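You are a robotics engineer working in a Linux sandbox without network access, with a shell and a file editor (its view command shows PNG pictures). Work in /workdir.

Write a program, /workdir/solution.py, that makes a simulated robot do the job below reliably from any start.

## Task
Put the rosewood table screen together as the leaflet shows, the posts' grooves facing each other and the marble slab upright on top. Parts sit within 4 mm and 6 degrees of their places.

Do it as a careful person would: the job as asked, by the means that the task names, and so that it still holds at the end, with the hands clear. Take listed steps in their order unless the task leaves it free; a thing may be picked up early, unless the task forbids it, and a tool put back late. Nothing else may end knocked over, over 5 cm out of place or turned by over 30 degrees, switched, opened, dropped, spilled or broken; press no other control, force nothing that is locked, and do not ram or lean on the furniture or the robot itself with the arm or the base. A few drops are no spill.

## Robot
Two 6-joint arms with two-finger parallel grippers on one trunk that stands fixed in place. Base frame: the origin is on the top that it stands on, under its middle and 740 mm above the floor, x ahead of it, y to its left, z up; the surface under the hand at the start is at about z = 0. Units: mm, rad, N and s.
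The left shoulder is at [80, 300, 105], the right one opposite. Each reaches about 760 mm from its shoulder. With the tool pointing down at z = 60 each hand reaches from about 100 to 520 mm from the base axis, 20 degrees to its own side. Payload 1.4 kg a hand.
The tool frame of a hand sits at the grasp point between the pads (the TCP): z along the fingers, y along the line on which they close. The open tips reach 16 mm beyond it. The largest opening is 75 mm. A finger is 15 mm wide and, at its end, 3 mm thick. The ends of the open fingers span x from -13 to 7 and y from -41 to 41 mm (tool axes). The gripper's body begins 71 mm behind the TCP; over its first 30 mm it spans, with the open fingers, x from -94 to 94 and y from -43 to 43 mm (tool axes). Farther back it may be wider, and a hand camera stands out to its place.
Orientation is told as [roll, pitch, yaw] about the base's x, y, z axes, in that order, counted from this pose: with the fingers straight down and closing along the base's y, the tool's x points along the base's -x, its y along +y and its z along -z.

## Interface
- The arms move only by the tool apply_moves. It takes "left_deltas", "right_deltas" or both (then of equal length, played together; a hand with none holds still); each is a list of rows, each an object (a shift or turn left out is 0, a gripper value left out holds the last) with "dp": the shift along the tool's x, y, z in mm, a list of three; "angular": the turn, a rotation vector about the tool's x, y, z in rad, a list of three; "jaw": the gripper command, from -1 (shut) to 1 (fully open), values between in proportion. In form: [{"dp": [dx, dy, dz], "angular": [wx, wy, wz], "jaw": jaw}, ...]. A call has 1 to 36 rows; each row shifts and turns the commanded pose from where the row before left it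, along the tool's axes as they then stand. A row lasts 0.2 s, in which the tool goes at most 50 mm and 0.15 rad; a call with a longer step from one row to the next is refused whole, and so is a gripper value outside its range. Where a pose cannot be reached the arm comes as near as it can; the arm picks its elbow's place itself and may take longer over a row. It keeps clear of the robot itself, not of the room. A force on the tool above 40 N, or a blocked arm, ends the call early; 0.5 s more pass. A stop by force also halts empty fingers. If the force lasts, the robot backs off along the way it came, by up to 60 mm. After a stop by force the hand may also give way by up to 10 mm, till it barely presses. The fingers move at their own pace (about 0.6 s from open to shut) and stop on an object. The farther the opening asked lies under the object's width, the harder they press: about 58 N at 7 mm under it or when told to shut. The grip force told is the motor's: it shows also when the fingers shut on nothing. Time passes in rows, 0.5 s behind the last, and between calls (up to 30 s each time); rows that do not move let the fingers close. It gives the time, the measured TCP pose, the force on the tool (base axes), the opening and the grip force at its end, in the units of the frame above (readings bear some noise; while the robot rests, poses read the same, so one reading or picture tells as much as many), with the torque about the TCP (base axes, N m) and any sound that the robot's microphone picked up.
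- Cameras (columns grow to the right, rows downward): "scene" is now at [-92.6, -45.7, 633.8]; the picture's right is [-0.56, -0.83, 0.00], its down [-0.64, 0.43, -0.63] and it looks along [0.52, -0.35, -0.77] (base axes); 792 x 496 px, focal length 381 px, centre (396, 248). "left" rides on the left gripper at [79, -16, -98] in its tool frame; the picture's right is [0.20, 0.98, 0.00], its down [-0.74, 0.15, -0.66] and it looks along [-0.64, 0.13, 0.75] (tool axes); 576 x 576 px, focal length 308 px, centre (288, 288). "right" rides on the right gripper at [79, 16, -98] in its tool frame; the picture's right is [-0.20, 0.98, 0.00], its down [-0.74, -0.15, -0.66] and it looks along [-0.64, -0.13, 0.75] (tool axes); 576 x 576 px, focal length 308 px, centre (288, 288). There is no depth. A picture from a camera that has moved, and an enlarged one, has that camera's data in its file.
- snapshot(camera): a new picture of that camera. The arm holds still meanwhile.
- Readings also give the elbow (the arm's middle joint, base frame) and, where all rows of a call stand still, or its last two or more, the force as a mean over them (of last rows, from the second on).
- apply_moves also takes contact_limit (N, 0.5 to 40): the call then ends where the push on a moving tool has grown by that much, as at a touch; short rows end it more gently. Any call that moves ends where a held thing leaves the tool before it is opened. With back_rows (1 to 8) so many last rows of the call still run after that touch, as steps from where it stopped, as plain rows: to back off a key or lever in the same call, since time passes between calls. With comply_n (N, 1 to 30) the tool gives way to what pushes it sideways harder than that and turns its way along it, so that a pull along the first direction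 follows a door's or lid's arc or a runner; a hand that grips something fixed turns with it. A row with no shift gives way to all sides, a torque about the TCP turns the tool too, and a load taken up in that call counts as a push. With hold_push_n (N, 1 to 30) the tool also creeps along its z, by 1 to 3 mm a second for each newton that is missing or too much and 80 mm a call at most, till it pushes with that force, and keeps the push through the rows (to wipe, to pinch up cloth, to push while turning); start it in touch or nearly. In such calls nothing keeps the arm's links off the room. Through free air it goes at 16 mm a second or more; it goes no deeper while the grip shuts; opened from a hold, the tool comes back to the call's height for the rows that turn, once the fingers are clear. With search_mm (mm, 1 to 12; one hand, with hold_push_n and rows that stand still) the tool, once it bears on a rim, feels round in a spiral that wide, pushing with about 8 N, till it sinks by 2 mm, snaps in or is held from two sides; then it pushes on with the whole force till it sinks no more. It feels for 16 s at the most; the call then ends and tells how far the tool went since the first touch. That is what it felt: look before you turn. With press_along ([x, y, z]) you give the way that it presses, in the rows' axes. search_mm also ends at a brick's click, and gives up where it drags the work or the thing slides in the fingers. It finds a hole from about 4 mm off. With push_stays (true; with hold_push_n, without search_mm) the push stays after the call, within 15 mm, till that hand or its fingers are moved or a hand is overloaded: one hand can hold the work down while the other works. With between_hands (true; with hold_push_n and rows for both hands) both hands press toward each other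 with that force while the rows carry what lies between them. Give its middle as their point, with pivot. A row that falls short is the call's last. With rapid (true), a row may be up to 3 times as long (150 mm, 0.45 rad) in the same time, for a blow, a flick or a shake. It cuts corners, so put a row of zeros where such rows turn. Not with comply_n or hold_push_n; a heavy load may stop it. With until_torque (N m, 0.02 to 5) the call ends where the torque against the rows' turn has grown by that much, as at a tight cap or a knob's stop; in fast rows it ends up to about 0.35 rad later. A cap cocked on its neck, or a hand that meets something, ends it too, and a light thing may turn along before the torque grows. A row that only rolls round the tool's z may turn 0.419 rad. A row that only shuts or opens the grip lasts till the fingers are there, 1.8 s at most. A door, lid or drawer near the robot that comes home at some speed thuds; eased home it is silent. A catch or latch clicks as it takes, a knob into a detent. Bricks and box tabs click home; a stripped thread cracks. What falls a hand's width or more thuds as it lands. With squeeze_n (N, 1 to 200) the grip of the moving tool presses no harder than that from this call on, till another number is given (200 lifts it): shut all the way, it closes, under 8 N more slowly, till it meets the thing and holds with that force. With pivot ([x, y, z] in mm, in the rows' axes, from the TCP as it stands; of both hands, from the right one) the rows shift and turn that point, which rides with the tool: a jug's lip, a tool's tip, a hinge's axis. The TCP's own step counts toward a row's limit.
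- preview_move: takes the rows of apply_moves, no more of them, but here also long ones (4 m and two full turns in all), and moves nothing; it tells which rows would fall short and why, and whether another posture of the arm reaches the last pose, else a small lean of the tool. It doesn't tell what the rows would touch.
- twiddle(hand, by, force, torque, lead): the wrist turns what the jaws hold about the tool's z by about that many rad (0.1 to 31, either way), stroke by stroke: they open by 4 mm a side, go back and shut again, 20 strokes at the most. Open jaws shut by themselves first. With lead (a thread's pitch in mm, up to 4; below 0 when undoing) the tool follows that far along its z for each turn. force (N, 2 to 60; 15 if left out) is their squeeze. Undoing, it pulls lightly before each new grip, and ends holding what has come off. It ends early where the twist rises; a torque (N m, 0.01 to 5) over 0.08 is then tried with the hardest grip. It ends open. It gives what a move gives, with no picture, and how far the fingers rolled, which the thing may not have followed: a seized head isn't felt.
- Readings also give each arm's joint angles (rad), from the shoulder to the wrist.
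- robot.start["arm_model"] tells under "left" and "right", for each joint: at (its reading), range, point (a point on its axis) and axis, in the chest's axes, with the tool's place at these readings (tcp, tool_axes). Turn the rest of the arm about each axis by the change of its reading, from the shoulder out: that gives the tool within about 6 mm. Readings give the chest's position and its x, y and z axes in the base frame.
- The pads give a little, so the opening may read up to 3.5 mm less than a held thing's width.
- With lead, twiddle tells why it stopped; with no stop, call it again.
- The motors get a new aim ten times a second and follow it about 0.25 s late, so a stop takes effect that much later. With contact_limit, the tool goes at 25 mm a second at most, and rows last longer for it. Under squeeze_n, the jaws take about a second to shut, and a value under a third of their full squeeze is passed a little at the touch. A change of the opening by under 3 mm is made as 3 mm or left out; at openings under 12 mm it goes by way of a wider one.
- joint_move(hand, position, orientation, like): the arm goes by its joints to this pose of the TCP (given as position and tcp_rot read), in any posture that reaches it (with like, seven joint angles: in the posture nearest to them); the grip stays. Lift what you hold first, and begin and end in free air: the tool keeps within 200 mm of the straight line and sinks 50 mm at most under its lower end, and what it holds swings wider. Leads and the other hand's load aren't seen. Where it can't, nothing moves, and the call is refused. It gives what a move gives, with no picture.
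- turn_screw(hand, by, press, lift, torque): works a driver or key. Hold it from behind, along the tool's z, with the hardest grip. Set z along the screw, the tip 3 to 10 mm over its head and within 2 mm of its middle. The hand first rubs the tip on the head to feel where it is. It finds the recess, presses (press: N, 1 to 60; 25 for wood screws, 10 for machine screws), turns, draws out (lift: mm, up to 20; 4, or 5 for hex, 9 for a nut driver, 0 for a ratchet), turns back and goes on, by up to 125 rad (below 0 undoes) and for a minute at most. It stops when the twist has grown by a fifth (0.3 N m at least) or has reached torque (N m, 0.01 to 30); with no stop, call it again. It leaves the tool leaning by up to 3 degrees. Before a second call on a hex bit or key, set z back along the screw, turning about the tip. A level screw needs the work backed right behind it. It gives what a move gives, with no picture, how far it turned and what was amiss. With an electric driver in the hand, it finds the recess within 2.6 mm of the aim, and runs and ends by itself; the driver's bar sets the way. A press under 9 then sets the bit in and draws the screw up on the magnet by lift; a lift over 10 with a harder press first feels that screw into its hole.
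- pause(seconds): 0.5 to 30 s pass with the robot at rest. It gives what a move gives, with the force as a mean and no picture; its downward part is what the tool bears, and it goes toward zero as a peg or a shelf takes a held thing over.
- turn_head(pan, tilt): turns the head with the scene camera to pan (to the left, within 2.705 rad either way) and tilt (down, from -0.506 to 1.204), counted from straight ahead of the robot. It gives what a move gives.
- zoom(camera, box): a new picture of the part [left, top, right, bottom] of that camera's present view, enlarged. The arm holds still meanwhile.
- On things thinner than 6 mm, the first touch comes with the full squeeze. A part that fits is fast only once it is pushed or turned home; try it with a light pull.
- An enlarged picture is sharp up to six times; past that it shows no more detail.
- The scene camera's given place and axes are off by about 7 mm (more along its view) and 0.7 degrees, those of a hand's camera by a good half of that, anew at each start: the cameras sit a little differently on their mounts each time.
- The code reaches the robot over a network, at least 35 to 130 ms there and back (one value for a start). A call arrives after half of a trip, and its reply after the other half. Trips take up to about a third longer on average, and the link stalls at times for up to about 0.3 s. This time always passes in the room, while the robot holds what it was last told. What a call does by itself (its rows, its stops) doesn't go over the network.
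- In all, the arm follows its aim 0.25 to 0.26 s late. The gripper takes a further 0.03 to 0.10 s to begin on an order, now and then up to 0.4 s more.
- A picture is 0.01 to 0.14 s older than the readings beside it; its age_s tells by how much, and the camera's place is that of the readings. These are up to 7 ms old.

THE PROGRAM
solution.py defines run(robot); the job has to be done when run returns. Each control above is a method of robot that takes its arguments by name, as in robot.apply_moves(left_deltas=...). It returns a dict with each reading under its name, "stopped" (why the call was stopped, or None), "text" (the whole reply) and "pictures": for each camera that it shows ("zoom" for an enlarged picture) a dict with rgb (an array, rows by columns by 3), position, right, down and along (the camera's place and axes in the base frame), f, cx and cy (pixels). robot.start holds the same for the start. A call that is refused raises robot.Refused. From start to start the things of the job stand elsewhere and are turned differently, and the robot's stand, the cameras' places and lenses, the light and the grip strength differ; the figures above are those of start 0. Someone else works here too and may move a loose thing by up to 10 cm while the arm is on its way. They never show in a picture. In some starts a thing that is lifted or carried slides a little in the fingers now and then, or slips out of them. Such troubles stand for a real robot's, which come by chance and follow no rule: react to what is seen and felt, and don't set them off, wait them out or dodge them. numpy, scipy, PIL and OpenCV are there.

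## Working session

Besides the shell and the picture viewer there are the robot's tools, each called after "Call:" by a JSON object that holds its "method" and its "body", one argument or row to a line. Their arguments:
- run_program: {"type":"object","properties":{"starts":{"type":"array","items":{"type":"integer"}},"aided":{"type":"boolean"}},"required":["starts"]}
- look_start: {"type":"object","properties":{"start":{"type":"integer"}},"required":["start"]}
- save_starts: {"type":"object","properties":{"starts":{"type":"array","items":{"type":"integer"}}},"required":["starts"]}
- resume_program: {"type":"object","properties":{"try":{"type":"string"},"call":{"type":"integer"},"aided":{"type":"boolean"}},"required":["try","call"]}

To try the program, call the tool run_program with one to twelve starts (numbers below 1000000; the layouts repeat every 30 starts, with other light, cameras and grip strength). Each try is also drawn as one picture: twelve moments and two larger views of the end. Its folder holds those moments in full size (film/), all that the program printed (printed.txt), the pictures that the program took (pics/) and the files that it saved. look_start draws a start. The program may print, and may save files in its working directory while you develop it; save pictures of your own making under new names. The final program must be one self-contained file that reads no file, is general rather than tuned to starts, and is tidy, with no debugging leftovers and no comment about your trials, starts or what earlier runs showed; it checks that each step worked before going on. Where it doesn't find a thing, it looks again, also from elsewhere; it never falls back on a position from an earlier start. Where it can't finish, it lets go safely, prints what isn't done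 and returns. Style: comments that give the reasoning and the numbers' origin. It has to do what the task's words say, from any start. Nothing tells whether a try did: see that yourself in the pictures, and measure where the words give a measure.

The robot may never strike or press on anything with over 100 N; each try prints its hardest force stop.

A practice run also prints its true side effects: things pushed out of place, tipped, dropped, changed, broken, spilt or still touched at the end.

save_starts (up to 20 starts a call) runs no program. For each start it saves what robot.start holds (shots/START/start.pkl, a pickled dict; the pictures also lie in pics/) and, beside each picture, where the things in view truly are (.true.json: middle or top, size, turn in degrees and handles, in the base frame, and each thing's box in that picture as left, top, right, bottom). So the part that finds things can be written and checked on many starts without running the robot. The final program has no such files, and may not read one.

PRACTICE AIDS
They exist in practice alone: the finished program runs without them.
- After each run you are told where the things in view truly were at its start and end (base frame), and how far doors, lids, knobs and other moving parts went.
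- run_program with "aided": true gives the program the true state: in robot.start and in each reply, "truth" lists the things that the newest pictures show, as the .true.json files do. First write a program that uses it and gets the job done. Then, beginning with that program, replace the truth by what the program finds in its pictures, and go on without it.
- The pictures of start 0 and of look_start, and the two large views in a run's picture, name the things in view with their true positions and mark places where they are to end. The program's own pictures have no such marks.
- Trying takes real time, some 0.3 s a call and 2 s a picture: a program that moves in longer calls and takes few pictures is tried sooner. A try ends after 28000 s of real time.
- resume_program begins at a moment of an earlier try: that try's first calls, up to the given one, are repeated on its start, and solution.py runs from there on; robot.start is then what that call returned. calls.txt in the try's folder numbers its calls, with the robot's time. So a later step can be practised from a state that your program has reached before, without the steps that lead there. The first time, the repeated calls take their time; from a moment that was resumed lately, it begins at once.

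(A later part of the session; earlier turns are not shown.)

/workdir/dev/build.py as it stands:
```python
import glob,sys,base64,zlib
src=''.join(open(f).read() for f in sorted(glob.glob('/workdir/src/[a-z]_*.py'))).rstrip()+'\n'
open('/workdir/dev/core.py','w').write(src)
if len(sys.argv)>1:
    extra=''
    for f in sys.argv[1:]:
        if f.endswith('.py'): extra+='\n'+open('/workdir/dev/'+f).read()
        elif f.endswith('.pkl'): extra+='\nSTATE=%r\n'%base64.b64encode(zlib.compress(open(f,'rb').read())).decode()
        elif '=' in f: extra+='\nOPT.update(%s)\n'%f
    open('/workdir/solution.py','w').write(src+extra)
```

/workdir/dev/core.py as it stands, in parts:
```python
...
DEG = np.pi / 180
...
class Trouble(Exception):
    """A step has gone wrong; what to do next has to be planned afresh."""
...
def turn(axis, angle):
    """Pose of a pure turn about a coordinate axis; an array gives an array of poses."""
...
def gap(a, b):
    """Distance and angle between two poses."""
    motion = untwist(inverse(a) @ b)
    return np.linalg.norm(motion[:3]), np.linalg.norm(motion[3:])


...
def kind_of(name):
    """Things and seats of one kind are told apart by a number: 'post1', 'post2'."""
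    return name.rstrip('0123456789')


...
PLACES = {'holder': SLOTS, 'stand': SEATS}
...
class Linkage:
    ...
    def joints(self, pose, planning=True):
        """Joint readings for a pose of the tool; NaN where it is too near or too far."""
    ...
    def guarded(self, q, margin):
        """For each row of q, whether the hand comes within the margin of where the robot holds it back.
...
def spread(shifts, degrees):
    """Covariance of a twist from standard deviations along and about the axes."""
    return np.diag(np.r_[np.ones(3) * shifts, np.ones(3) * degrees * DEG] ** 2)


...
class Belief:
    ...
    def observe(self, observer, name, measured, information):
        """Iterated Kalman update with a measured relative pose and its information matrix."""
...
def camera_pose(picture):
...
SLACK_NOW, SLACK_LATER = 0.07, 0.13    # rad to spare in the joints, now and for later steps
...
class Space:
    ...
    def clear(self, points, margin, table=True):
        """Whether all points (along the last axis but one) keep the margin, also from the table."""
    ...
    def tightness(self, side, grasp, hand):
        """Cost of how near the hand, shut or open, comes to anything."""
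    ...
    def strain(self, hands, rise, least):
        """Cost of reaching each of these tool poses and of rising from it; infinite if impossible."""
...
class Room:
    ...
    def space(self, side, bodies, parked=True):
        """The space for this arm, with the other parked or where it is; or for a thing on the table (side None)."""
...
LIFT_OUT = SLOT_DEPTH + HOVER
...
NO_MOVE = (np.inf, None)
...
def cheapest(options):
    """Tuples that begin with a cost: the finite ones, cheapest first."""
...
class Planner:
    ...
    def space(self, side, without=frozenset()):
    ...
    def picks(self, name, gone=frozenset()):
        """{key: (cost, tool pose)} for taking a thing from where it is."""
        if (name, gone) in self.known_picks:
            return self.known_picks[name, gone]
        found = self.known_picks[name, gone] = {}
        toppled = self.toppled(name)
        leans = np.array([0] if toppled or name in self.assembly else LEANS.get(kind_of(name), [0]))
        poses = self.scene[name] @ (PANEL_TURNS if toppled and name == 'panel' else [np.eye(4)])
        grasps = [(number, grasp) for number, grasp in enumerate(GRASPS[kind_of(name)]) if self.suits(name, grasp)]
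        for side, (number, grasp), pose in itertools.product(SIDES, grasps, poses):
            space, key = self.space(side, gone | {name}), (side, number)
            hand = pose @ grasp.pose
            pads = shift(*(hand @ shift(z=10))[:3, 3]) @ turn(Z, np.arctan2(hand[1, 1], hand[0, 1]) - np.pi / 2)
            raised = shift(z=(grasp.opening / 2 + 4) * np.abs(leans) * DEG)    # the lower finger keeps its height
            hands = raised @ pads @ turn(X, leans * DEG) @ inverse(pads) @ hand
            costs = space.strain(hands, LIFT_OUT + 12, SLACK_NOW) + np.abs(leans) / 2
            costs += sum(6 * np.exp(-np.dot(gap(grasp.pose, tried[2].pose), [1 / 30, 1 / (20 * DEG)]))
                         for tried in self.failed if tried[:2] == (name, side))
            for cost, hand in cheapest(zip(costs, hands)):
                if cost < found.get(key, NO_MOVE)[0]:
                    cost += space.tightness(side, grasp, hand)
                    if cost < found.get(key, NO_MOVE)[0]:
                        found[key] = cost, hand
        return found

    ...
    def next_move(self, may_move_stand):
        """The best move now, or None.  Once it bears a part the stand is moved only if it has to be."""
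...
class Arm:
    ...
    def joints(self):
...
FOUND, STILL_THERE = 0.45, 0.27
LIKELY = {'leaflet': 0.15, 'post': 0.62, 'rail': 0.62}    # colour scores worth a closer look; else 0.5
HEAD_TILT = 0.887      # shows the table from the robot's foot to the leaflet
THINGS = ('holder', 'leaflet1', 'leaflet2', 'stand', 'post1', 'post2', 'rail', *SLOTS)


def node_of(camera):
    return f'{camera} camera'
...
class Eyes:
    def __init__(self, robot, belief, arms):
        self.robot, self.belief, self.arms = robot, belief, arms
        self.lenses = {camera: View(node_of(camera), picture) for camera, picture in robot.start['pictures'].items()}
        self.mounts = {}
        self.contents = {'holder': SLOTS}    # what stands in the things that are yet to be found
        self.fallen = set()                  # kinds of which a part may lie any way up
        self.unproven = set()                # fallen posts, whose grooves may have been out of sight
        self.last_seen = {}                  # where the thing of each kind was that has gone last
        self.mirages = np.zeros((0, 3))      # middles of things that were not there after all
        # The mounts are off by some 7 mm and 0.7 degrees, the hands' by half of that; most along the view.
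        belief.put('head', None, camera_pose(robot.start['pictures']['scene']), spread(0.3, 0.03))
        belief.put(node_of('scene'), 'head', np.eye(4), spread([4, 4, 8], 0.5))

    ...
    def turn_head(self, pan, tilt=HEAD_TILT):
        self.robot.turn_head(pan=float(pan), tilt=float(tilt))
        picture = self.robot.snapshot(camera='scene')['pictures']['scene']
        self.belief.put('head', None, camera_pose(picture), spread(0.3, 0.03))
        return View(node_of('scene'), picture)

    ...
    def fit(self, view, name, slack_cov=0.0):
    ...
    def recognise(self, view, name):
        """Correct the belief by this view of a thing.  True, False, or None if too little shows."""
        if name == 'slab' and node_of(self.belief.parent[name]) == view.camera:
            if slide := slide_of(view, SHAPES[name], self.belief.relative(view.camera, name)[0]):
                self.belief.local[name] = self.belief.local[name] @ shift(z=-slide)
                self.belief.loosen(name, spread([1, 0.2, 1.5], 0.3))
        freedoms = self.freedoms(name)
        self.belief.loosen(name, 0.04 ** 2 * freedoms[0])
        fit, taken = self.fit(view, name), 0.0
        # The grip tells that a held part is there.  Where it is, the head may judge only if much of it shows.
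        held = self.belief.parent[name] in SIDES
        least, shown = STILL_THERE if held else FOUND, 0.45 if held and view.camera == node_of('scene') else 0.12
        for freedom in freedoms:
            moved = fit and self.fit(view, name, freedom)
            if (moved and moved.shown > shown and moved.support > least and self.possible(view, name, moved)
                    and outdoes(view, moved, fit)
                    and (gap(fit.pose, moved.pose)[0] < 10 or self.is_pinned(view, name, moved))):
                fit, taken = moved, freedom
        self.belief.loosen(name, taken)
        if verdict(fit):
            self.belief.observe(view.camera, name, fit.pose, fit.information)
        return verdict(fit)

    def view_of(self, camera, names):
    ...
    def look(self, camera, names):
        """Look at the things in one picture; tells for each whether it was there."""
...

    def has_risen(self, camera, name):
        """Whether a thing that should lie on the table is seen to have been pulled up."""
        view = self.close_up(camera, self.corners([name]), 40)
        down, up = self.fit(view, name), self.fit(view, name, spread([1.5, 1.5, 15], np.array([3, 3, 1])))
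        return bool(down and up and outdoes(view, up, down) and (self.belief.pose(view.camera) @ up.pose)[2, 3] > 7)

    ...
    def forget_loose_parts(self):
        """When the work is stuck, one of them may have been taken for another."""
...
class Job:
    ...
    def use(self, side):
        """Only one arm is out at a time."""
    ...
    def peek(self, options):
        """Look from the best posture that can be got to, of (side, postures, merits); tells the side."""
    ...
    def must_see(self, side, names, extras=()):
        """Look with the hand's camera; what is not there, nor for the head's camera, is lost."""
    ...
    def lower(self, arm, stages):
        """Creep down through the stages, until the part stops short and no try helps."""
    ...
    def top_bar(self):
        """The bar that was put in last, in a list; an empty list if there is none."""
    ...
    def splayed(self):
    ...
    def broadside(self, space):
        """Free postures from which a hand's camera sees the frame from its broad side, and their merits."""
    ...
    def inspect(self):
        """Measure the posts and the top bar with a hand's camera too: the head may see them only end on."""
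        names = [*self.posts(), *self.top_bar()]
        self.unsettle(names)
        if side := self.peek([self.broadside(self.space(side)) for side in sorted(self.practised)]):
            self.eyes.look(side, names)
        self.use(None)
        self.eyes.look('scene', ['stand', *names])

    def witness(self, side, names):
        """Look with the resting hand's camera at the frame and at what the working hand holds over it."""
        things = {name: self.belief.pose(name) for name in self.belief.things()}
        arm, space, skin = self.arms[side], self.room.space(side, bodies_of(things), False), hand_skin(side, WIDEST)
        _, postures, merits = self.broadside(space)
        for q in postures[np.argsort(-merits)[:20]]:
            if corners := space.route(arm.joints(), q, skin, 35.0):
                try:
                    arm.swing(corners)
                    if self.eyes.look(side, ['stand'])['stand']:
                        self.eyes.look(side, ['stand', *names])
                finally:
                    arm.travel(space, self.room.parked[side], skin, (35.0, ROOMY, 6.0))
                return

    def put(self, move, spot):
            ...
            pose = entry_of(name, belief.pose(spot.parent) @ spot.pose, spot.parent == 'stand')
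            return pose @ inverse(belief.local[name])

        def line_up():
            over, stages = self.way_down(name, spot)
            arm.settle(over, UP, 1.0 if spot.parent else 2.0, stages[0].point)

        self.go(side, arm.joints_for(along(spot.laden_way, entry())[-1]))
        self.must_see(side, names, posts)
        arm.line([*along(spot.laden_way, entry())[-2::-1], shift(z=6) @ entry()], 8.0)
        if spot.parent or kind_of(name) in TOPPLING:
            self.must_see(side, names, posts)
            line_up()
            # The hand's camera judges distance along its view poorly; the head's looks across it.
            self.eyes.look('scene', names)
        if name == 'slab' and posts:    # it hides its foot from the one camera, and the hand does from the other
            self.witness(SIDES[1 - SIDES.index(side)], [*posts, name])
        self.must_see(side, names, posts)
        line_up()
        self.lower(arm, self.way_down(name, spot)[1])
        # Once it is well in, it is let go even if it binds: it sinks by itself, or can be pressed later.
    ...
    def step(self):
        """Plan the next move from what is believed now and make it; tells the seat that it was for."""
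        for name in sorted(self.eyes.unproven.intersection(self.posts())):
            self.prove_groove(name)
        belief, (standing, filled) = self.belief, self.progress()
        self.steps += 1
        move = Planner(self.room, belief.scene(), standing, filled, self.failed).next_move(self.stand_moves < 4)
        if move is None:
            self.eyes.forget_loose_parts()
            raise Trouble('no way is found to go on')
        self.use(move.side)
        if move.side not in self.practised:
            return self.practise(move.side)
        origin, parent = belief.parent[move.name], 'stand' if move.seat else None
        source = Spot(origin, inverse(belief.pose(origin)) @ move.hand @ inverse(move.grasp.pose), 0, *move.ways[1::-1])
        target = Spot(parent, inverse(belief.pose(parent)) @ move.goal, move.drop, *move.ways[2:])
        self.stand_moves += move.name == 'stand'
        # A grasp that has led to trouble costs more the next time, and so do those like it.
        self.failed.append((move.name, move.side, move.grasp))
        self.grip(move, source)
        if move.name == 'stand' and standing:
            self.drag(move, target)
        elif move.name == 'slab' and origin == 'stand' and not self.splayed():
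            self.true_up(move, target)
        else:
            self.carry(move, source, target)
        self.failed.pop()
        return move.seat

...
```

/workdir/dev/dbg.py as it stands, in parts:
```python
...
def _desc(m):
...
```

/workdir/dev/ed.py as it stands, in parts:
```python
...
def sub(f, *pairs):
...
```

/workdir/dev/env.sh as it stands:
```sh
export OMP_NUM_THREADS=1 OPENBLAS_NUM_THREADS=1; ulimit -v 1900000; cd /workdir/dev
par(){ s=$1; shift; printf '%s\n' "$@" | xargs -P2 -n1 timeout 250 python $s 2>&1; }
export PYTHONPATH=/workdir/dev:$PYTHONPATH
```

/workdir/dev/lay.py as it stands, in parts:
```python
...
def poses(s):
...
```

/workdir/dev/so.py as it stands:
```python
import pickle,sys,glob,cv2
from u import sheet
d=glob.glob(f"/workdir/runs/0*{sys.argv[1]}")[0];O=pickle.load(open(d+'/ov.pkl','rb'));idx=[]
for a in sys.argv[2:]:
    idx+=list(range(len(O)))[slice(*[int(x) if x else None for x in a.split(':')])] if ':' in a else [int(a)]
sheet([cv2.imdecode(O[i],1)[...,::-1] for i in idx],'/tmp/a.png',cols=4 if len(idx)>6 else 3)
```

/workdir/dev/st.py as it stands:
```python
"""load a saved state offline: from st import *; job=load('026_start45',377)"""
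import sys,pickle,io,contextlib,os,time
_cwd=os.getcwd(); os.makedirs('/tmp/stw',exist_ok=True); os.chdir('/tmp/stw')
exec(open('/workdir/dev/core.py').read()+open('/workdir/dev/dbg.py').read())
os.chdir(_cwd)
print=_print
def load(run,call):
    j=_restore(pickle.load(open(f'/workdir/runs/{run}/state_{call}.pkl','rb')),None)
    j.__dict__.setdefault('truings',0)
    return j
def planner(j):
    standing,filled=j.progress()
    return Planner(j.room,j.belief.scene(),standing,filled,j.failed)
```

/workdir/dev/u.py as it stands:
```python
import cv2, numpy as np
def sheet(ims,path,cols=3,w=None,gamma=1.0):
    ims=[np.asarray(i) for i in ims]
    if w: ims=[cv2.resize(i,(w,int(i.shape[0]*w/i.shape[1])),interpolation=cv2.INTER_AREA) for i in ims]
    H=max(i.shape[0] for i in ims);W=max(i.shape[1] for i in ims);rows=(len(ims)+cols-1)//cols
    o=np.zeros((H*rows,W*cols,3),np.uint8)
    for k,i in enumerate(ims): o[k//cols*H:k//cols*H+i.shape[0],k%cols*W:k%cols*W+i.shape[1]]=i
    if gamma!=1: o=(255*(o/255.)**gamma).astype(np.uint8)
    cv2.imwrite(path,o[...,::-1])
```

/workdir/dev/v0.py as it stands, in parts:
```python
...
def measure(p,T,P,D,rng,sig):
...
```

```bash
cd /workdir/dev; . ./env.sh; cat ed.py; cat > p1.py <<'E'
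from ed import *
sub('i_eyes', """HEAD_TILT = 0.887      # shows the table from the robot's foot to the leaflet
""", """HEAD_TILT = 0.887      # shows the table from the robot's foot to the leaflet
# The head is read more exactly than this, but fits err anew from each of its poses.  A millimetre
# of that between two tilts would be taken for four in the mount, and show when the head next pans.
HEAD_ERROR = spread(1.5, 0.05)
""")
sub('i_eyes', "camera_pose(robot.start['pictures']['scene']), spread(0.3, 0.03))", "camera_pose(robot.start['pictures']['scene']), HEAD_ERROR)")
sub('i_eyes', "camera_pose(picture), spread(0.3, 0.03))", "camera_pose(picture), HEAD_ERROR)")
sub('i_eyes', """        least, shown = STILL_THERE if held else FOUND, 0.45 if held and view.camera == node_of('scene') else 0.12
""", """        shown = 0.45 if held and view.camera == node_of('scene') else 0.12
        # Stand and holder have too many edges for a wrong fit to find a good third of them.
        least = STILL_THERE if held else 0.36 if name in PLACES else FOUND
""")
sub('i_eyes', """        belief.observe(view.camera, name, fit.pose, fit.information)
        if kind_of(name) == 'post' and""", """        # A leaflet's fit can be millimetres off, which must not be put down to the camera.
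        belief.observe(view.camera, name, fit.pose, fit.information / (25 if kind_of(name) == 'leaflet' else 1))
        if kind_of(name) == 'post' and""")
sub('j_job', """        if side := self.peek([self.broadside(self.space(side)) for side in sorted(self.practised)]):
            self.eyes.look(side, names)
        self.use(None)
        self.eyes.look('scene', ['stand', *names])
""", """        if side := self.peek([self.broadside(self.space(side)) for side in sorted(self.practised)]):
            self.eyes.measure(side, names)
        self.use(None)
        self.eyes.measure('scene', names)
""")
sub('j_job', """                    if self.eyes.look(side, ['stand'])['stand']:
                        self.eyes.look(side, ['stand', *names])
""", """                    self.eyes.look(side, ['stand'])
                    self.eyes.measure(side, names)
""")
sub('i_eyes', """    def has_risen(self""", """    def measure(self, camera, names):
        \"\"\"Measure things against the stand, unless the stand itself is not where it is expected.\"\"\"
        view = self.view_of(camera, ['stand', *names])
        if self.recognise(view, 'stand') is not False:
            for name in names:
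                self.recognise(view, name)

    def has_risen(self""")
sub('j_job', """        self.must_see(side, names, posts)
        line_up()
        self.lower(""", """        self.must_see(side, names, posts)
        if posts and self.top_bar() and self.splayed():
            raise Trouble('the posts are splayed')
        line_up()
        self.lower(""")
sub('g_plan', """            costs = space.strain(hands, LIFT_OUT + 12, SLACK_NOW) + np.abs(leans) / 2
            costs += sum(6 * np.exp(-np.dot(gap(grasp.pose, tried[2].pose), [1 / 30, 1 / (20 * DEG)]))
                         for tried in self.failed if tried[:2] == (name, side))
            for cost, hand in cheapest(zip(costs, hands)):
                if cost < found.get(key, NO_MOVE)[0]:
                    cost += space.tightness(side, grasp, hand)
""", """            failures = sum(np.exp(-np.dot(gap(grasp.pose, tried[2].pose), [1 / 30, 1 / (20 * DEG)]))
                           for tried in self.failed if tried[:2] == (name, side))
            costs = space.strain(hands, LIFT_OUT + 12, SLACK_NOW) + np.abs(leans) / 2
            for cost, hand in cheapest(zip(costs + (6 * failures if failures < 1.7 else np.inf), hands)):
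                if cost < found.get(key, NO_MOVE)[0]:
                    cost += space.tightness(side, grasp, hand) + 3 * space.arm.guarded(space.arm.joints(hand[None]), 8)[0]
""")
sub('j_job', """        if move is None:
            self.eyes.forget_loose_parts()
""", """        if move is None:
            self.eyes.forget_loose_parts()
            self.failed.clear()
""")
sub('j_job', """        # A grasp that has led to trouble costs more the next time, and so do those like it.
""", """        # A grasp that has led to trouble costs more, as do those like it; after twice, others get their turn.
""")
E
python p1.py; python build.py; awk 'length>120 {print FILENAME": "FNR}' ../src/*.py; grep -n "PLACES" ../src/*.py | head -5
```

```text
def path(f): return f if '/' in f else '/workdir/src/' + f + ('' if f.endswith('.py') else '.py')
def sub(f, *pairs):
    p = path(f); s = open(p).read()
    for a, b in zip(pairs[::2], pairs[1::2]):
        if s.count(a) != 1: print('!!! NOT APPLIED', f, s.count(a), a[:90]); continue
        s = s.replace(a, b)
    open(p, 'w').write(s)
def between(f, start, end, new):
    p = path(f); s = open(p).read(); a = s.index(start); b = s.index(end, a) if end else len(s)
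    open(p, 'w').write(s[:a] + new + s[b:])
../src/g_plan.py: 345
../src/b_parts.py:120:PLACES = {'holder': SLOTS, 'stand': SEATS}
../src/i_eyes.py:130:        seats = [pose for seat, pose in PLACES.get(parent, {}).items() if kind_of(seat) == kind_of(name)]
../src/i_eyes.py:151:        least = STILL_THERE if held else 0.36 if name in PLACES else FOUND
../src/i_eyes.py:301:        for parent, places in PLACES.items():
```

```bash
cd /workdir/dev; . ./env.sh; cat > p1.py <<'E'
from ed import *
sub('j_job', """                    self.eyes.look(side, ['stand'])
                    self.eyes.measure(side, names)
""", """                    if self.eyes.look(side, ['stand'])['stand']:
                        self.eyes.measure(side, names)
""")
sub('g_plan', """                    cost += space.tightness(side, grasp, hand) + 3 * space.arm.guarded(space.arm.joints(hand[None]), 8)[0]
""", """                    cost += space.tightness(side, grasp, hand)
                    cost += 3 * space.arm.guarded(space.arm.joints(hand[None]), 8.0)[0]
""")
E
python p1.py; python build.py; cat > g5.py <<'E'
from st import *
j=load('072_start191',329); j.failed=[]; print(_desc(planner(j).next_move(False)))
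j=load('072_start191',437); j.failed=[]
for k in range(6):
    t=time.time(); m=planner(j).next_move(False); print(m and _desc(m), round(time.time()-t,1))
    if not m: break
    j.failed.append((m.name,m.side,m.grasp))
E
python g5.py
```

```text
Traceback (most recent call last):
  File "/workdir/dev/g5.py", line 2, in <module>
    j=load('072_start191',329); j.failed=[]; print(_desc(planner(j).next_move(False)))
                                                   ^^^^^
NameError: name '_desc' is not defined
```

```bash
cd /workdir/dev; . ./env.sh; sed -i '1a from st import _desc' g5.py; python g5.py
```

```text
bracket4:l -> ([190.0, -160.0], -15) tilt 24 drop 0
bracket4:l -> ([220.0, 140.0], 30) tilt 48 drop 0 1.1
bracket4:l -> ([310.0, -100.0], 15) tilt 52 drop 0 1.0
bracket4:l -> ([220.0, 110.0], 0) tilt 44 drop 0 1.0
bracket4:r -> ([184.0, -167.0], -138) tilt 0 drop 0 7.0
bracket4:r -> ([202.0, -211.0], 57) tilt 20 drop 0 7.1
bracket4:l -> ([118.0, 59.0], -3) tilt 0 drop 0 7.3
```

```bash
cd /workdir/dev; . ./env.sh; python build.py dbg.py maxtroubles=8 ../runs/072_start191/state_437.pkl; ./lg 72_start195 545 1000 "line to|settled|jaw" | grep -E "##|panel" | cut -c1-120 | awk 'NR<=24 || NR>=0' | grep -v "credit" | awk 'NR<14 || /##/ || / 0\.[3-9]/' | head -70
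```

```text
[550] ## c550 1472s plan(0s) panel:r -> panel tilt 30 drop 24
[555] fit 218 c555 r panel True 0.59/0.59/0.60 sh0.64 f 308 [-0.5 0. -0.1 0.1 0.4 -0. ]
[557] fit 220 c557 r panel True 0.58/0.58/0.59 sh0.85 f 308 [-0. -0.1 0. -0.1 0. -0. ]
[561] ## STOP apply_moves stopped in row 11 (right hand): the held thing left the tool; the commanded pose is now the me
[561] ## c561 Trouble: the right arm was stopped in row 11 (right hand): the held thing left the tool; the commanded pos
[566] ## take stock
[576] fit 224 c576 s panel id 0.72 sh0.78 f 1870 [1.3 -1.1 -4.3 0.7 0. 0. ]
[577] fit 225 c577 s panel id 0.14 sh0.55 f 1859 [-0.3 -3.7 36.6 1.4 -0.1 -0.6]
[579] fit 226 c579 s panel id 0.11 sh1.00 f 1798 [1.3 -3.6 -2.7 8.8 -0.4 0.7]
[580] fit 227 c580 s panel id 0.10 sh1.00 f 1859 [0.6 0.8 -0.7 -0.1 0.3 0.7]
[581] fit 228 c581 s panel id 0.11 sh1.00 f 1825 [-8.5 -10.1 3. 0.7 -0.1 8. ]
[582] fit 229 c582 s panel id 0.14 sh1.00 f 1852 [1.8 4.3 0.7 3.2 1. 1.6]
[583] fit 230 c583 s panel id 0.13 sh1.00 f 1870 [-2.2 -4. 3. -3.2 1.6 -0.3]
[584] fit 231 c584 s panel id 0.12 sh1.00 f 1870 [-1.8 -1.4 0.4 2.7 -2.6 -0.3]
[589] fit 234 c589 r panel id 0.61 sh0.79 f 955 [0.1 0.5 1. -0.1 0.9 -0.2]
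[594] fit 237 c594 r panel id 0.15 sh0.98 f 1444 [6.2 -3.1 0.4 -3. -0.9 -7.4]
[600] fit 241 c600 l panel id 0.72 sh0.77 f 866 [1.3 -0.2 -1.3 -0. -0.6 0.1]
[601] fit 242 c601 l panel id 0.36 sh0.44 f 1531 [0.4 0.3 -32.5 -0.2 0.1 0.2]
[610] fit 247 c610 r panel id 0.65 sh0.58 f 1176 [0.1 0.7 0.5 -0.1 0.7 -0.4]
[621] fit 251 c621 r panel id 0.41 sh0.94 f 1176 [-23.1 -1.7 4.1 -0.6 -4.3 1.2]
[622] fit 252 c622 r panel id 0.32 sh0.72 f 981 [2.8 -0.4 -4.9 1.7 1.4 1.2]
[623] fit 253 c623 r panel id 0.42 sh1.00 f 1161 [0.2 0.6 3.8 1.3 1.5 0.4]
[630] fit 254 c630 r panel id 0.30 sh1.00 f 987 [1.6 -4.6 1.5 -1. -0.5 0.7]
[631] fit 255 c631 r panel id 0.29 sh1.00 f 976 [-0.6 -3.6 2.5 -1.1 -0.6 0.8]
[632] fit 256 c632 r panel id 0.32 sh1.00 f 1103 [-2.1 4.1 -0.3 5.7 -0.2 5.5]
[644] ## c644 Trouble: not found: panel.
[646] ## take stock
[656] fit 264 c656 s panel id 0.71 sh0.78 f 1859 [1.2 -1. -3.8 0.6 0.4 -0.2]
[659] fit 266 c659 s panel id 0.11 sh1.00 f 1798 [0.1 -0.3 -0.9 0.9 0.2 -0. ]
[660] fit 267 c660 s panel id 0.08 sh1.00 f 1870 [-0.3 1.4 -0.2 0.5 0.1 1.9]
[661] fit 268 c661 s panel id 0.09 sh1.00 f 1792 [-0.1 0.6 0.7 0.2 -0.8 0.4]
[664] fit 271 c664 s panel id 0.12 sh1.00 f 1798 [-2.9 -19.6 -11.7 0.8 0.2 1.5]
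[669] fit 275 c669 r panel id 0.70 sh0.69 f 992 [-0. 0.5 0.5 0.1 -0.4 0.2]
[673] fit 277 c673 r panel id 0.13 sh1.00 f 1432 [11.2 1.8 -0.2 -1.2 0.7 -2.4]
[674] fit 278 c674 r panel id 0.20 sh0.76 f 1131 [-5.4 -3.8 -12.1 0. 0.6 1. ]
[678] fit 281 c678 r panel id 0.59 sh0.77 f 1184 [-0. 0.1 0.8 -0.6 0.6 0. ]
[681] fit 282 c681 r panel id 0.10 sh0.77 f 1544 [1.7 -24.1 3.2 4.9 0. 0.4]
[687] fit 287 c687 r panel id 0.71 sh0.61 f 888 [-0.1 0.4 0.4 0.8 0.2 0.1]
[700] fit 293 c700 r panel id 0.43 sh0.69 f 675 [-0. -0.3 -22.3 0.1 0. -0.1]
[702] fit 294 c702 r panel id 0.47 sh0.68 f 1278 [1.5 -3.6 -0.2 -5.3 -1.3 -0.6]
[703] fit 295 c703 r panel id 0.50 sh0.53 f 854 [1.9 -0.8 5.5 -1.1 -0.3 5.6]
[704] fit 296 c704 r panel id 0.30 sh0.67 f 915 [2.3 1.2 6.3 0.7 -3.4 0.8]
[710] fit 298 c710 r panel id 0.35 sh0.42 f 1124 [-0.2 0.2 -33.9 0.4 -0. 0. ]
[712] fit 299 c712 r panel id 0.33 sh1.00 f 987 [1.5 -2.4 0.9 5.8 -0.7 -0.8]
[713] fit 300 c713 r panel id 0.30 sh1.00 f 838 [7.4 -9.6 -2.8 -6.1 0.9 -0.6]
[721] fit 304 c721 l panel id 0.62 sh0.56 f 800 [0.6 0.4 -26.2 -0.3 0. 0.1]
[723] fit 305 c723 l panel id 0.44 sh1.00 f 1325 [-2.8 1.2 6.5 0.4 -4.4 -0.1]
[724] fit 306 c724 l panel id 0.45 sh1.00 f 1444 [2. 2.5 0.8 0.4 -0.2 -0.1]
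[725] fit 307 c725 l panel id 0.44 sh1.00 f 1492 [1. -0.3 6.2 -0.5 -1.4 -0.7]
[734] fit 308 c734 r panel id 0.45 sh1.00 f 1117 [-0.6 -0.8 -9.2 1.1 2.1 1.4]
[734] ## c734 Trouble: not found: panel.
[736] ## take stock
[746] fit 312 c746 s panel id 0.71 sh0.78 f 1859 [1.1 -1.1 -3.6 0.2 0.7 -0.3]
[750] fit 315 c750 s panel id 0.08 sh1.00 f 1870 [9.2 5.3 -0.9 -0.2 0.4 3.1]
[751] fit 316 c751 s panel id 0.08 sh1.00 f 1747 [-5.5 -20.3 -3.9 0.7 0.6 -2.9]
[752] fit 317 c752 s panel id 0.13 sh1.00 f 1870 [1.2 5.3 0.9 3.9 1.4 5.2]
[754] fit 319 c754 s panel id 0.12 sh1.00 f 1792 [-3.7 -20.7 -6.6 -3. -0.3 0.8]
[758] fit 322 c758 r panel id 0.50 sh1.00 f 826 [0.4 0.1 0.6 -0.4 -1. -0.1]
[767] fit 328 c767 r panel id 0.63 sh1.00 f 826 [-0.1 0.1 1.2 0.5 1.7 0. ]
[771] fit 330 c771 r panel id 0.14 sh0.99 f 1131 [-3.7 -0.3 3.3 0.5 -6.7 2. ]
[772] fit 331 c772 r panel id 0.09 sh0.91 f 955 [13.6 1.3 2. 0.8 0.7 -0.5]
[776] fit 335 c776 r panel id 0.69 sh0.06 f 1124 [0.4 0.3 1.6 -2.4 0.3 -0. ]
[784] fit 338 c784 r panel id 0.37 sh0.72 f 713 [-0.1 -1. -33.2 -0.7 0. -0.1]
[792] fit 339 c792 r panel id 0.33 sh1.00 f 1090 [11.1 -2.5 2. 5.4 -3.1 1.2]
[794] fit 341 c794 r panel id 0.34 sh1.00 f 1009 [8. -4. -0.9 -5.8 -2.1 -0.7]
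[801] fit 345 c801 l panel id 0.23 sh0.54 f 1124 [-0.1 0.4 -29.9 0.1 0. 0.1]
[809] fit 348 c809 r panel id 0.40 sh0.62 f 614 [-0. -0.2 -27.2 0.2 0. -0. ]
[811] fit 349 c811 r panel id 0.32 sh1.00 f 1076 [-4.9 -2.2 1.4 -0.9 -4.3 -1.4]
[812] fit 350 c812 r panel id 0.31 sh1.00 f 1063 [-2.4 -0.8 -5.8 1.1 0.4 -0.3]
[813] fit 351 c813 r panel id 0.32 sh0.89 f 1200 [16.4 -6.4 -1.8 -1.3 -4.1 1.3]
```

Call:
{"method": "resume_program", "body": {
  "try": "072_start191",
  "call": 437
}}

```text
start 191: the program ran to its end; ended at 1161 s after 281 calls; force stops 0; side effects: none; picture: runs/073_start191/film.png
truly, at the start (base frame, mm): screen stand middle [231.0, 22.0, 14.0], turned 23.0 degrees; grooved post middle [154.0, -172.0, 9.0], turned 107.0 degrees; grooved post middle [229.0, -203.0, 9.0], turned 95.0 degrees; carved bracket middle [254.0, 298.0, 46.0], turned -167.0 degrees; carved bracket middle [263.0, 259.0, 46.0], turned -167.0 degrees; carved bracket middle [272.0, 220.0, 46.0], turned -167.0 degrees; carved bracket middle [281.0, 181.0, 46.0], turned -167.0 degrees; carved panel middle [314.0, 251.0, 25.0], turned -77.0 degrees; cross rail middle [322.0, -226.0, 8.0], turned -113.0 degrees; marble slab middle [359.0, 261.0, 89.0], turned -77.0 degrees; slotted holder middle [310.0, 250.0, 11.0], turned -77.0 degrees; leaflet middle [507.0, -96.0, 133.0], turned -99.0 degrees; small block middle [338.0, 460.0, 11.0], turned -76.0 degrees; small block middle [188.0, 489.0, 11.0], turned -102.0 degrees; small block middle [256.0, 557.0, 11.0], turned -87.0 degrees; large cap block middle [363.0, 610.0, 18.0], turned -82.0 degrees
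truly, at the end (base frame, mm): screen stand middle [280.0, -1.0, 14.0], turned 0.0 degrees; grooved post middle [358.0, 0.0, 82.0], turned -180.0 degrees; grooved post middle [202.0, -1.0, 82.0], turned 0.0 degrees; carved bracket middle [202.0, -30.0, 53.0], turned -90.0 degrees; carved bracket middle [358.0, -29.0, 53.0], turned -91.0 degrees; carved bracket middle [358.0, 29.0, 53.0], turned 90.0 degrees; carved bracket middle [202.0, 28.0, 53.0], turned 90.0 degrees; carved panel middle [281.0, 0.0, 47.0], turned 0.0 degrees; cross rail middle [280.0, 0.0, 74.0], turned -179.0 degrees; marble slab middle [279.0, 0.0, 164.0], turned -179.0 degrees; small block middle [256.0, 489.0, 11.0], turned -99.0 degrees; small block middle [338.0, 460.0, 11.0], turned -76.0 degrees; small block middle [328.0, 525.0, 11.0], turned 10.0 degrees; small block middle [256.0, 557.0, 11.0], turned -87.0 degrees; small block middle [256.0, 625.0, 11.0], turned -6.0 degrees; slotted holder middle [311.0, 250.0, 11.0], turned -77.0 degrees
SHORT 442 ["left hand out of reach, approached as far as the arm can: row 4 (row 4: the arm would meet the robot's body; short by 5.0 mm and 0.0 rad)"]
SHORT 444 ["left hand out of reach, approached as far as the arm can: row 1 (row 1: the arm would meet the robot's body; short by 5.0 mm and 0.0 rad)"]
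SHORT 445 ["left hand out of reach, approached as far as the arm can: row 1 (row 1: the arm would meet the robot's body; short by 22.0 mm and 0.017 rad)"]
c445 Trouble: the left arm is held back.
SHORT 463 ["left hand out of reach, approached as far as the arm can: row 1 (row 1: the arm would meet the robot's body; short by 6.0 mm and 0.0 rad)"]
SHORT 464 ["left hand out of reach, approached as far as the arm can: row 1 (row 1: the arm would meet the robot's body; short by 27.0 mm and 0.035 rad)"]
c464 Trouble: the hand does not get to the bracket4.
SHORT 477 ["left hand out of reach, approached as far as the arm can: row 4 (row 4: the arm would meet the robot's body; short by 7.0 mm and 0.0 rad)"]
SHORT 479 ["left hand out of reach, approached as far as the arm can: row 1 (row 1: the arm would meet the robot's body; short by 3.0 mm and 0.0 rad)"]
SHORT 480 ["left hand out of reach, approached as far as the arm can: row 1 (row 1: the arm would meet the robot's body; short by 11.0 mm and 0.035 rad)"]
c480 Trouble: the left arm is held back.
c718 The screen is put together.
b4l> b4l> b4l> b4r> b4r pll.. rlr.. sbr..
end calls 718 pics 83 real 1078s sim 1161s
```

```bash
cd /workdir/dev; . ./env.sh; ./lg 72_start195 555 602 "settled|jaw" | grep -E "panel|line" | cut -c1-120 | head -40; ./lg 72_start195 900 935 "settled|jaw|line" | cut -c1-120 | head -30; python so.py 72_start195 220 224 234 241 247 264 275 328
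```

```text
[555] fit 218 c555 r panel True 0.59/0.59/0.60 sh0.64 f 308 [-0.5 0. -0.1 0.1 0.4 -0. ]
[556] line to [165.4 47.1 65.8] miss [1.3 0.4 -0.4] F [0.4 0.1 0.2] w 20.4
[557] fit 220 c557 r panel True 0.58/0.58/0.59 sh0.85 f 308 [-0. -0.1 0. -0.1 0. -0. ]
[558] line to [165.7 47.6 55.8] miss [0.9 -0.5 0.4] F [0.1 0.9 2.3] w 20.4
[559] line to [165.7 47.6 43.8] miss [1.3 0.5 -0.2] F [-0.3 0.2 1. ] w 20.4
[563] line to [145.3 55.8 97.9] miss [-0.2 0.5 1.2] F [0. 0.3 -2. ] w 11.9
[576] credit panel support 0.72 match 1.00 size 239 -> 0
[576] fit 224 c576 s panel id 0.72 sh0.78 f 1870 [1.3 -1.1 -4.3 0.7 0. 0. ]
[577] credit panel support 0.14 match 1.00 size 116 -> 0
[577] fit 225 c577 s panel id 0.14 sh0.55 f 1859 [-0.3 -3.7 36.6 1.4 -0.1 -0.6]
[579] credit panel support 0.11 match 0.30 size 267 -> 0
[579] fit 226 c579 s panel id 0.11 sh1.00 f 1798 [1.3 -3.6 -2.7 8.8 -0.4 0.7]
[580] credit panel support 0.10 match 0.39 size 366 -> 0
[580] fit 227 c580 s panel id 0.10 sh1.00 f 1859 [0.6 0.8 -0.7 -0.1 0.3 0.7]
[581] credit panel support 0.11 match 0.09 size 302 -> 0
[581] fit 228 c581 s panel id 0.11 sh1.00 f 1825 [-8.5 -10.1 3. 0.7 -0.1 8. ]
[582] credit panel support 0.14 match 0.34 size 352 -> 0
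[582] fit 229 c582 s panel id 0.14 sh1.00 f 1852 [1.8 4.3 0.7 3.2 1. 1.6]
[583] credit panel support 0.13 match 0.28 size 368 -> 0
[583] fit 230 c583 s panel id 0.13 sh1.00 f 1870 [-2.2 -4. 3. -3.2 1.6 -0.3]
[584] credit panel support 0.12 match 0.33 size 365 -> 0
[584] fit 231 c584 s panel id 0.12 sh1.00 f 1870 [-1.8 -1.4 0.4 2.7 -2.6 -0.3]
[589] credit panel support 0.61 match 0.92 size 216 -> 0
[589] fit 234 c589 r panel id 0.61 sh0.79 f 955 [0.1 0.5 1. -0.1 0.9 -0.2]
[592] credit panel support 0.19 match 0.23 size 221 -> 0
[592] fit 235 c592 r panel id 0.19 sh1.00 f 1544 [0.4 10.2 -0.1 -0.6 4.7 9.2]
[593] credit panel support 0.12 match -0.20 size 175 -> 0
[593] fit 236 c593 r panel id 0.12 sh0.49 f 1225 [-1. 24.5 5.6 -2.6 1. -0.1]
[594] credit panel support 0.15 match 0.64 size 266 -> 0
[594] fit 237 c594 r panel id 0.15 sh0.98 f 1444 [6.2 -3.1 0.4 -3. -0.9 -7.4]
[600] credit panel support 0.72 match 0.94 size 246 -> 0
[600] fit 241 c600 l panel id 0.72 sh0.77 f 866 [1.3 -0.2 -1.3 -0. -0.6 0.1]
[601] fit 242 c601 l panel id 0.36 sh0.44 f 1531 [0.4 0.3 -32.5 -0.2 0.1 0.2]
[900] credit panel support 0.47 match 0.74 size 294 -> 0
[900] fit 395 c900 r panel id 0.47 sh0.75 f 815 [2.7 -1. 3.1 -1.9 0.6 -2.3]
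[900] ## c900 Trouble: not found: panel.
[902] ## take stock
[903] fit 396 c903 s holder True 0.62/0.62 sh0.65 f 1226 [0.4 -0.2 0. -0. -0. -0.1]
[904] fit 397 c904 s stand True 0.50/0.50 sh0.77 f 1183 [-0.3 0.2 0.1 0. 0. -0. ]
[909] credit rail support 0.81 match 0.93 size 183 -> 286
[909] fit 398 c909 s rail id 0.81 sh1.00 f 1859 [-6.4 0.9 -0.3 0. -0.1 2.9]
[912] credit panel support 0.72 match 1.00 size 239 -> 0
[912] fit 399 c912 s panel id 0.72 sh0.78 f 1859 [1.4 -1.2 -4.4 0.9 0.1 -0. ]
[913] credit panel support 0.15 match 1.00 size 114 -> 0
[913] fit 400 c913 s panel id 0.15 sh0.53 f 1870 [-0.3 -3.7 36.1 1.4 -0.1 -0.5]
[915] credit panel support 0.12 match 0.13 size 220 -> 0
[915] fit 401 c915 s panel id 0.12 sh1.00 f 1798 [-2.4 10. -8.3 -2.5 4.6 -3.1]
[916] credit panel support 0.09 match -0.12 size 336 -> 0
[916] fit 402 c916 s panel id 0.09 sh1.00 f 1747 [-0.7 -20.4 -3.6 0.7 1.4 -2.8]
[917] credit panel support 0.09 match 0.37 size 366 -> 0
[917] fit 403 c917 s panel id 0.09 sh1.00 f 1859 [11.5 1.6 -1.5 -0.2 -0.9 0.7]
[918] credit panel support 0.16 match 0.27 size 350 -> 0
[918] fit 404 c918 s panel id 0.16 sh1.00 f 1870 [2.4 2.5 -2.8 -2.1 0.3 -3.2]
[919] credit panel support 0.14 match 0.32 size 353 -> 0
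[919] fit 405 c919 s panel id 0.14 sh1.00 f 1852 [13.1 1.3 -5. 2. 9.3 3.5]
[920] credit panel support 0.14 match 0.26 size 356 -> 0
[920] fit 406 c920 s panel id 0.14 sh1.00 f 1859 [-5.7 -4.4 4.1 -3.7 5.3 3.9]
[924] fit 407 c924 r holder True 0.82/0.83 sh0.66 f 308 [0.6 -0.4 -1.4 -0.1 0.3 -0.2]
[924] fit 408 c924 r stand None 0.33/0.39 sh0.04 f 308 [0.7 0.6 0.2 0. -0. -0.1]
[925] credit panel support 0.66 match 0.93 size 180 -> 256
[925] fit 409 c925 r panel id 0.66 sh0.56 f 925 [0.8 0.8 0.4 0.2 0.8 -0.5]
[927] ## c927 1975s plan(1s) panel:r -> panel tilt 22 drop 24
[932] fit 410 c932 r holder True 0.68/0.68 sh0.58 f 379 [-0.1 0.3 -0.2 0. 0. 0.1]
```

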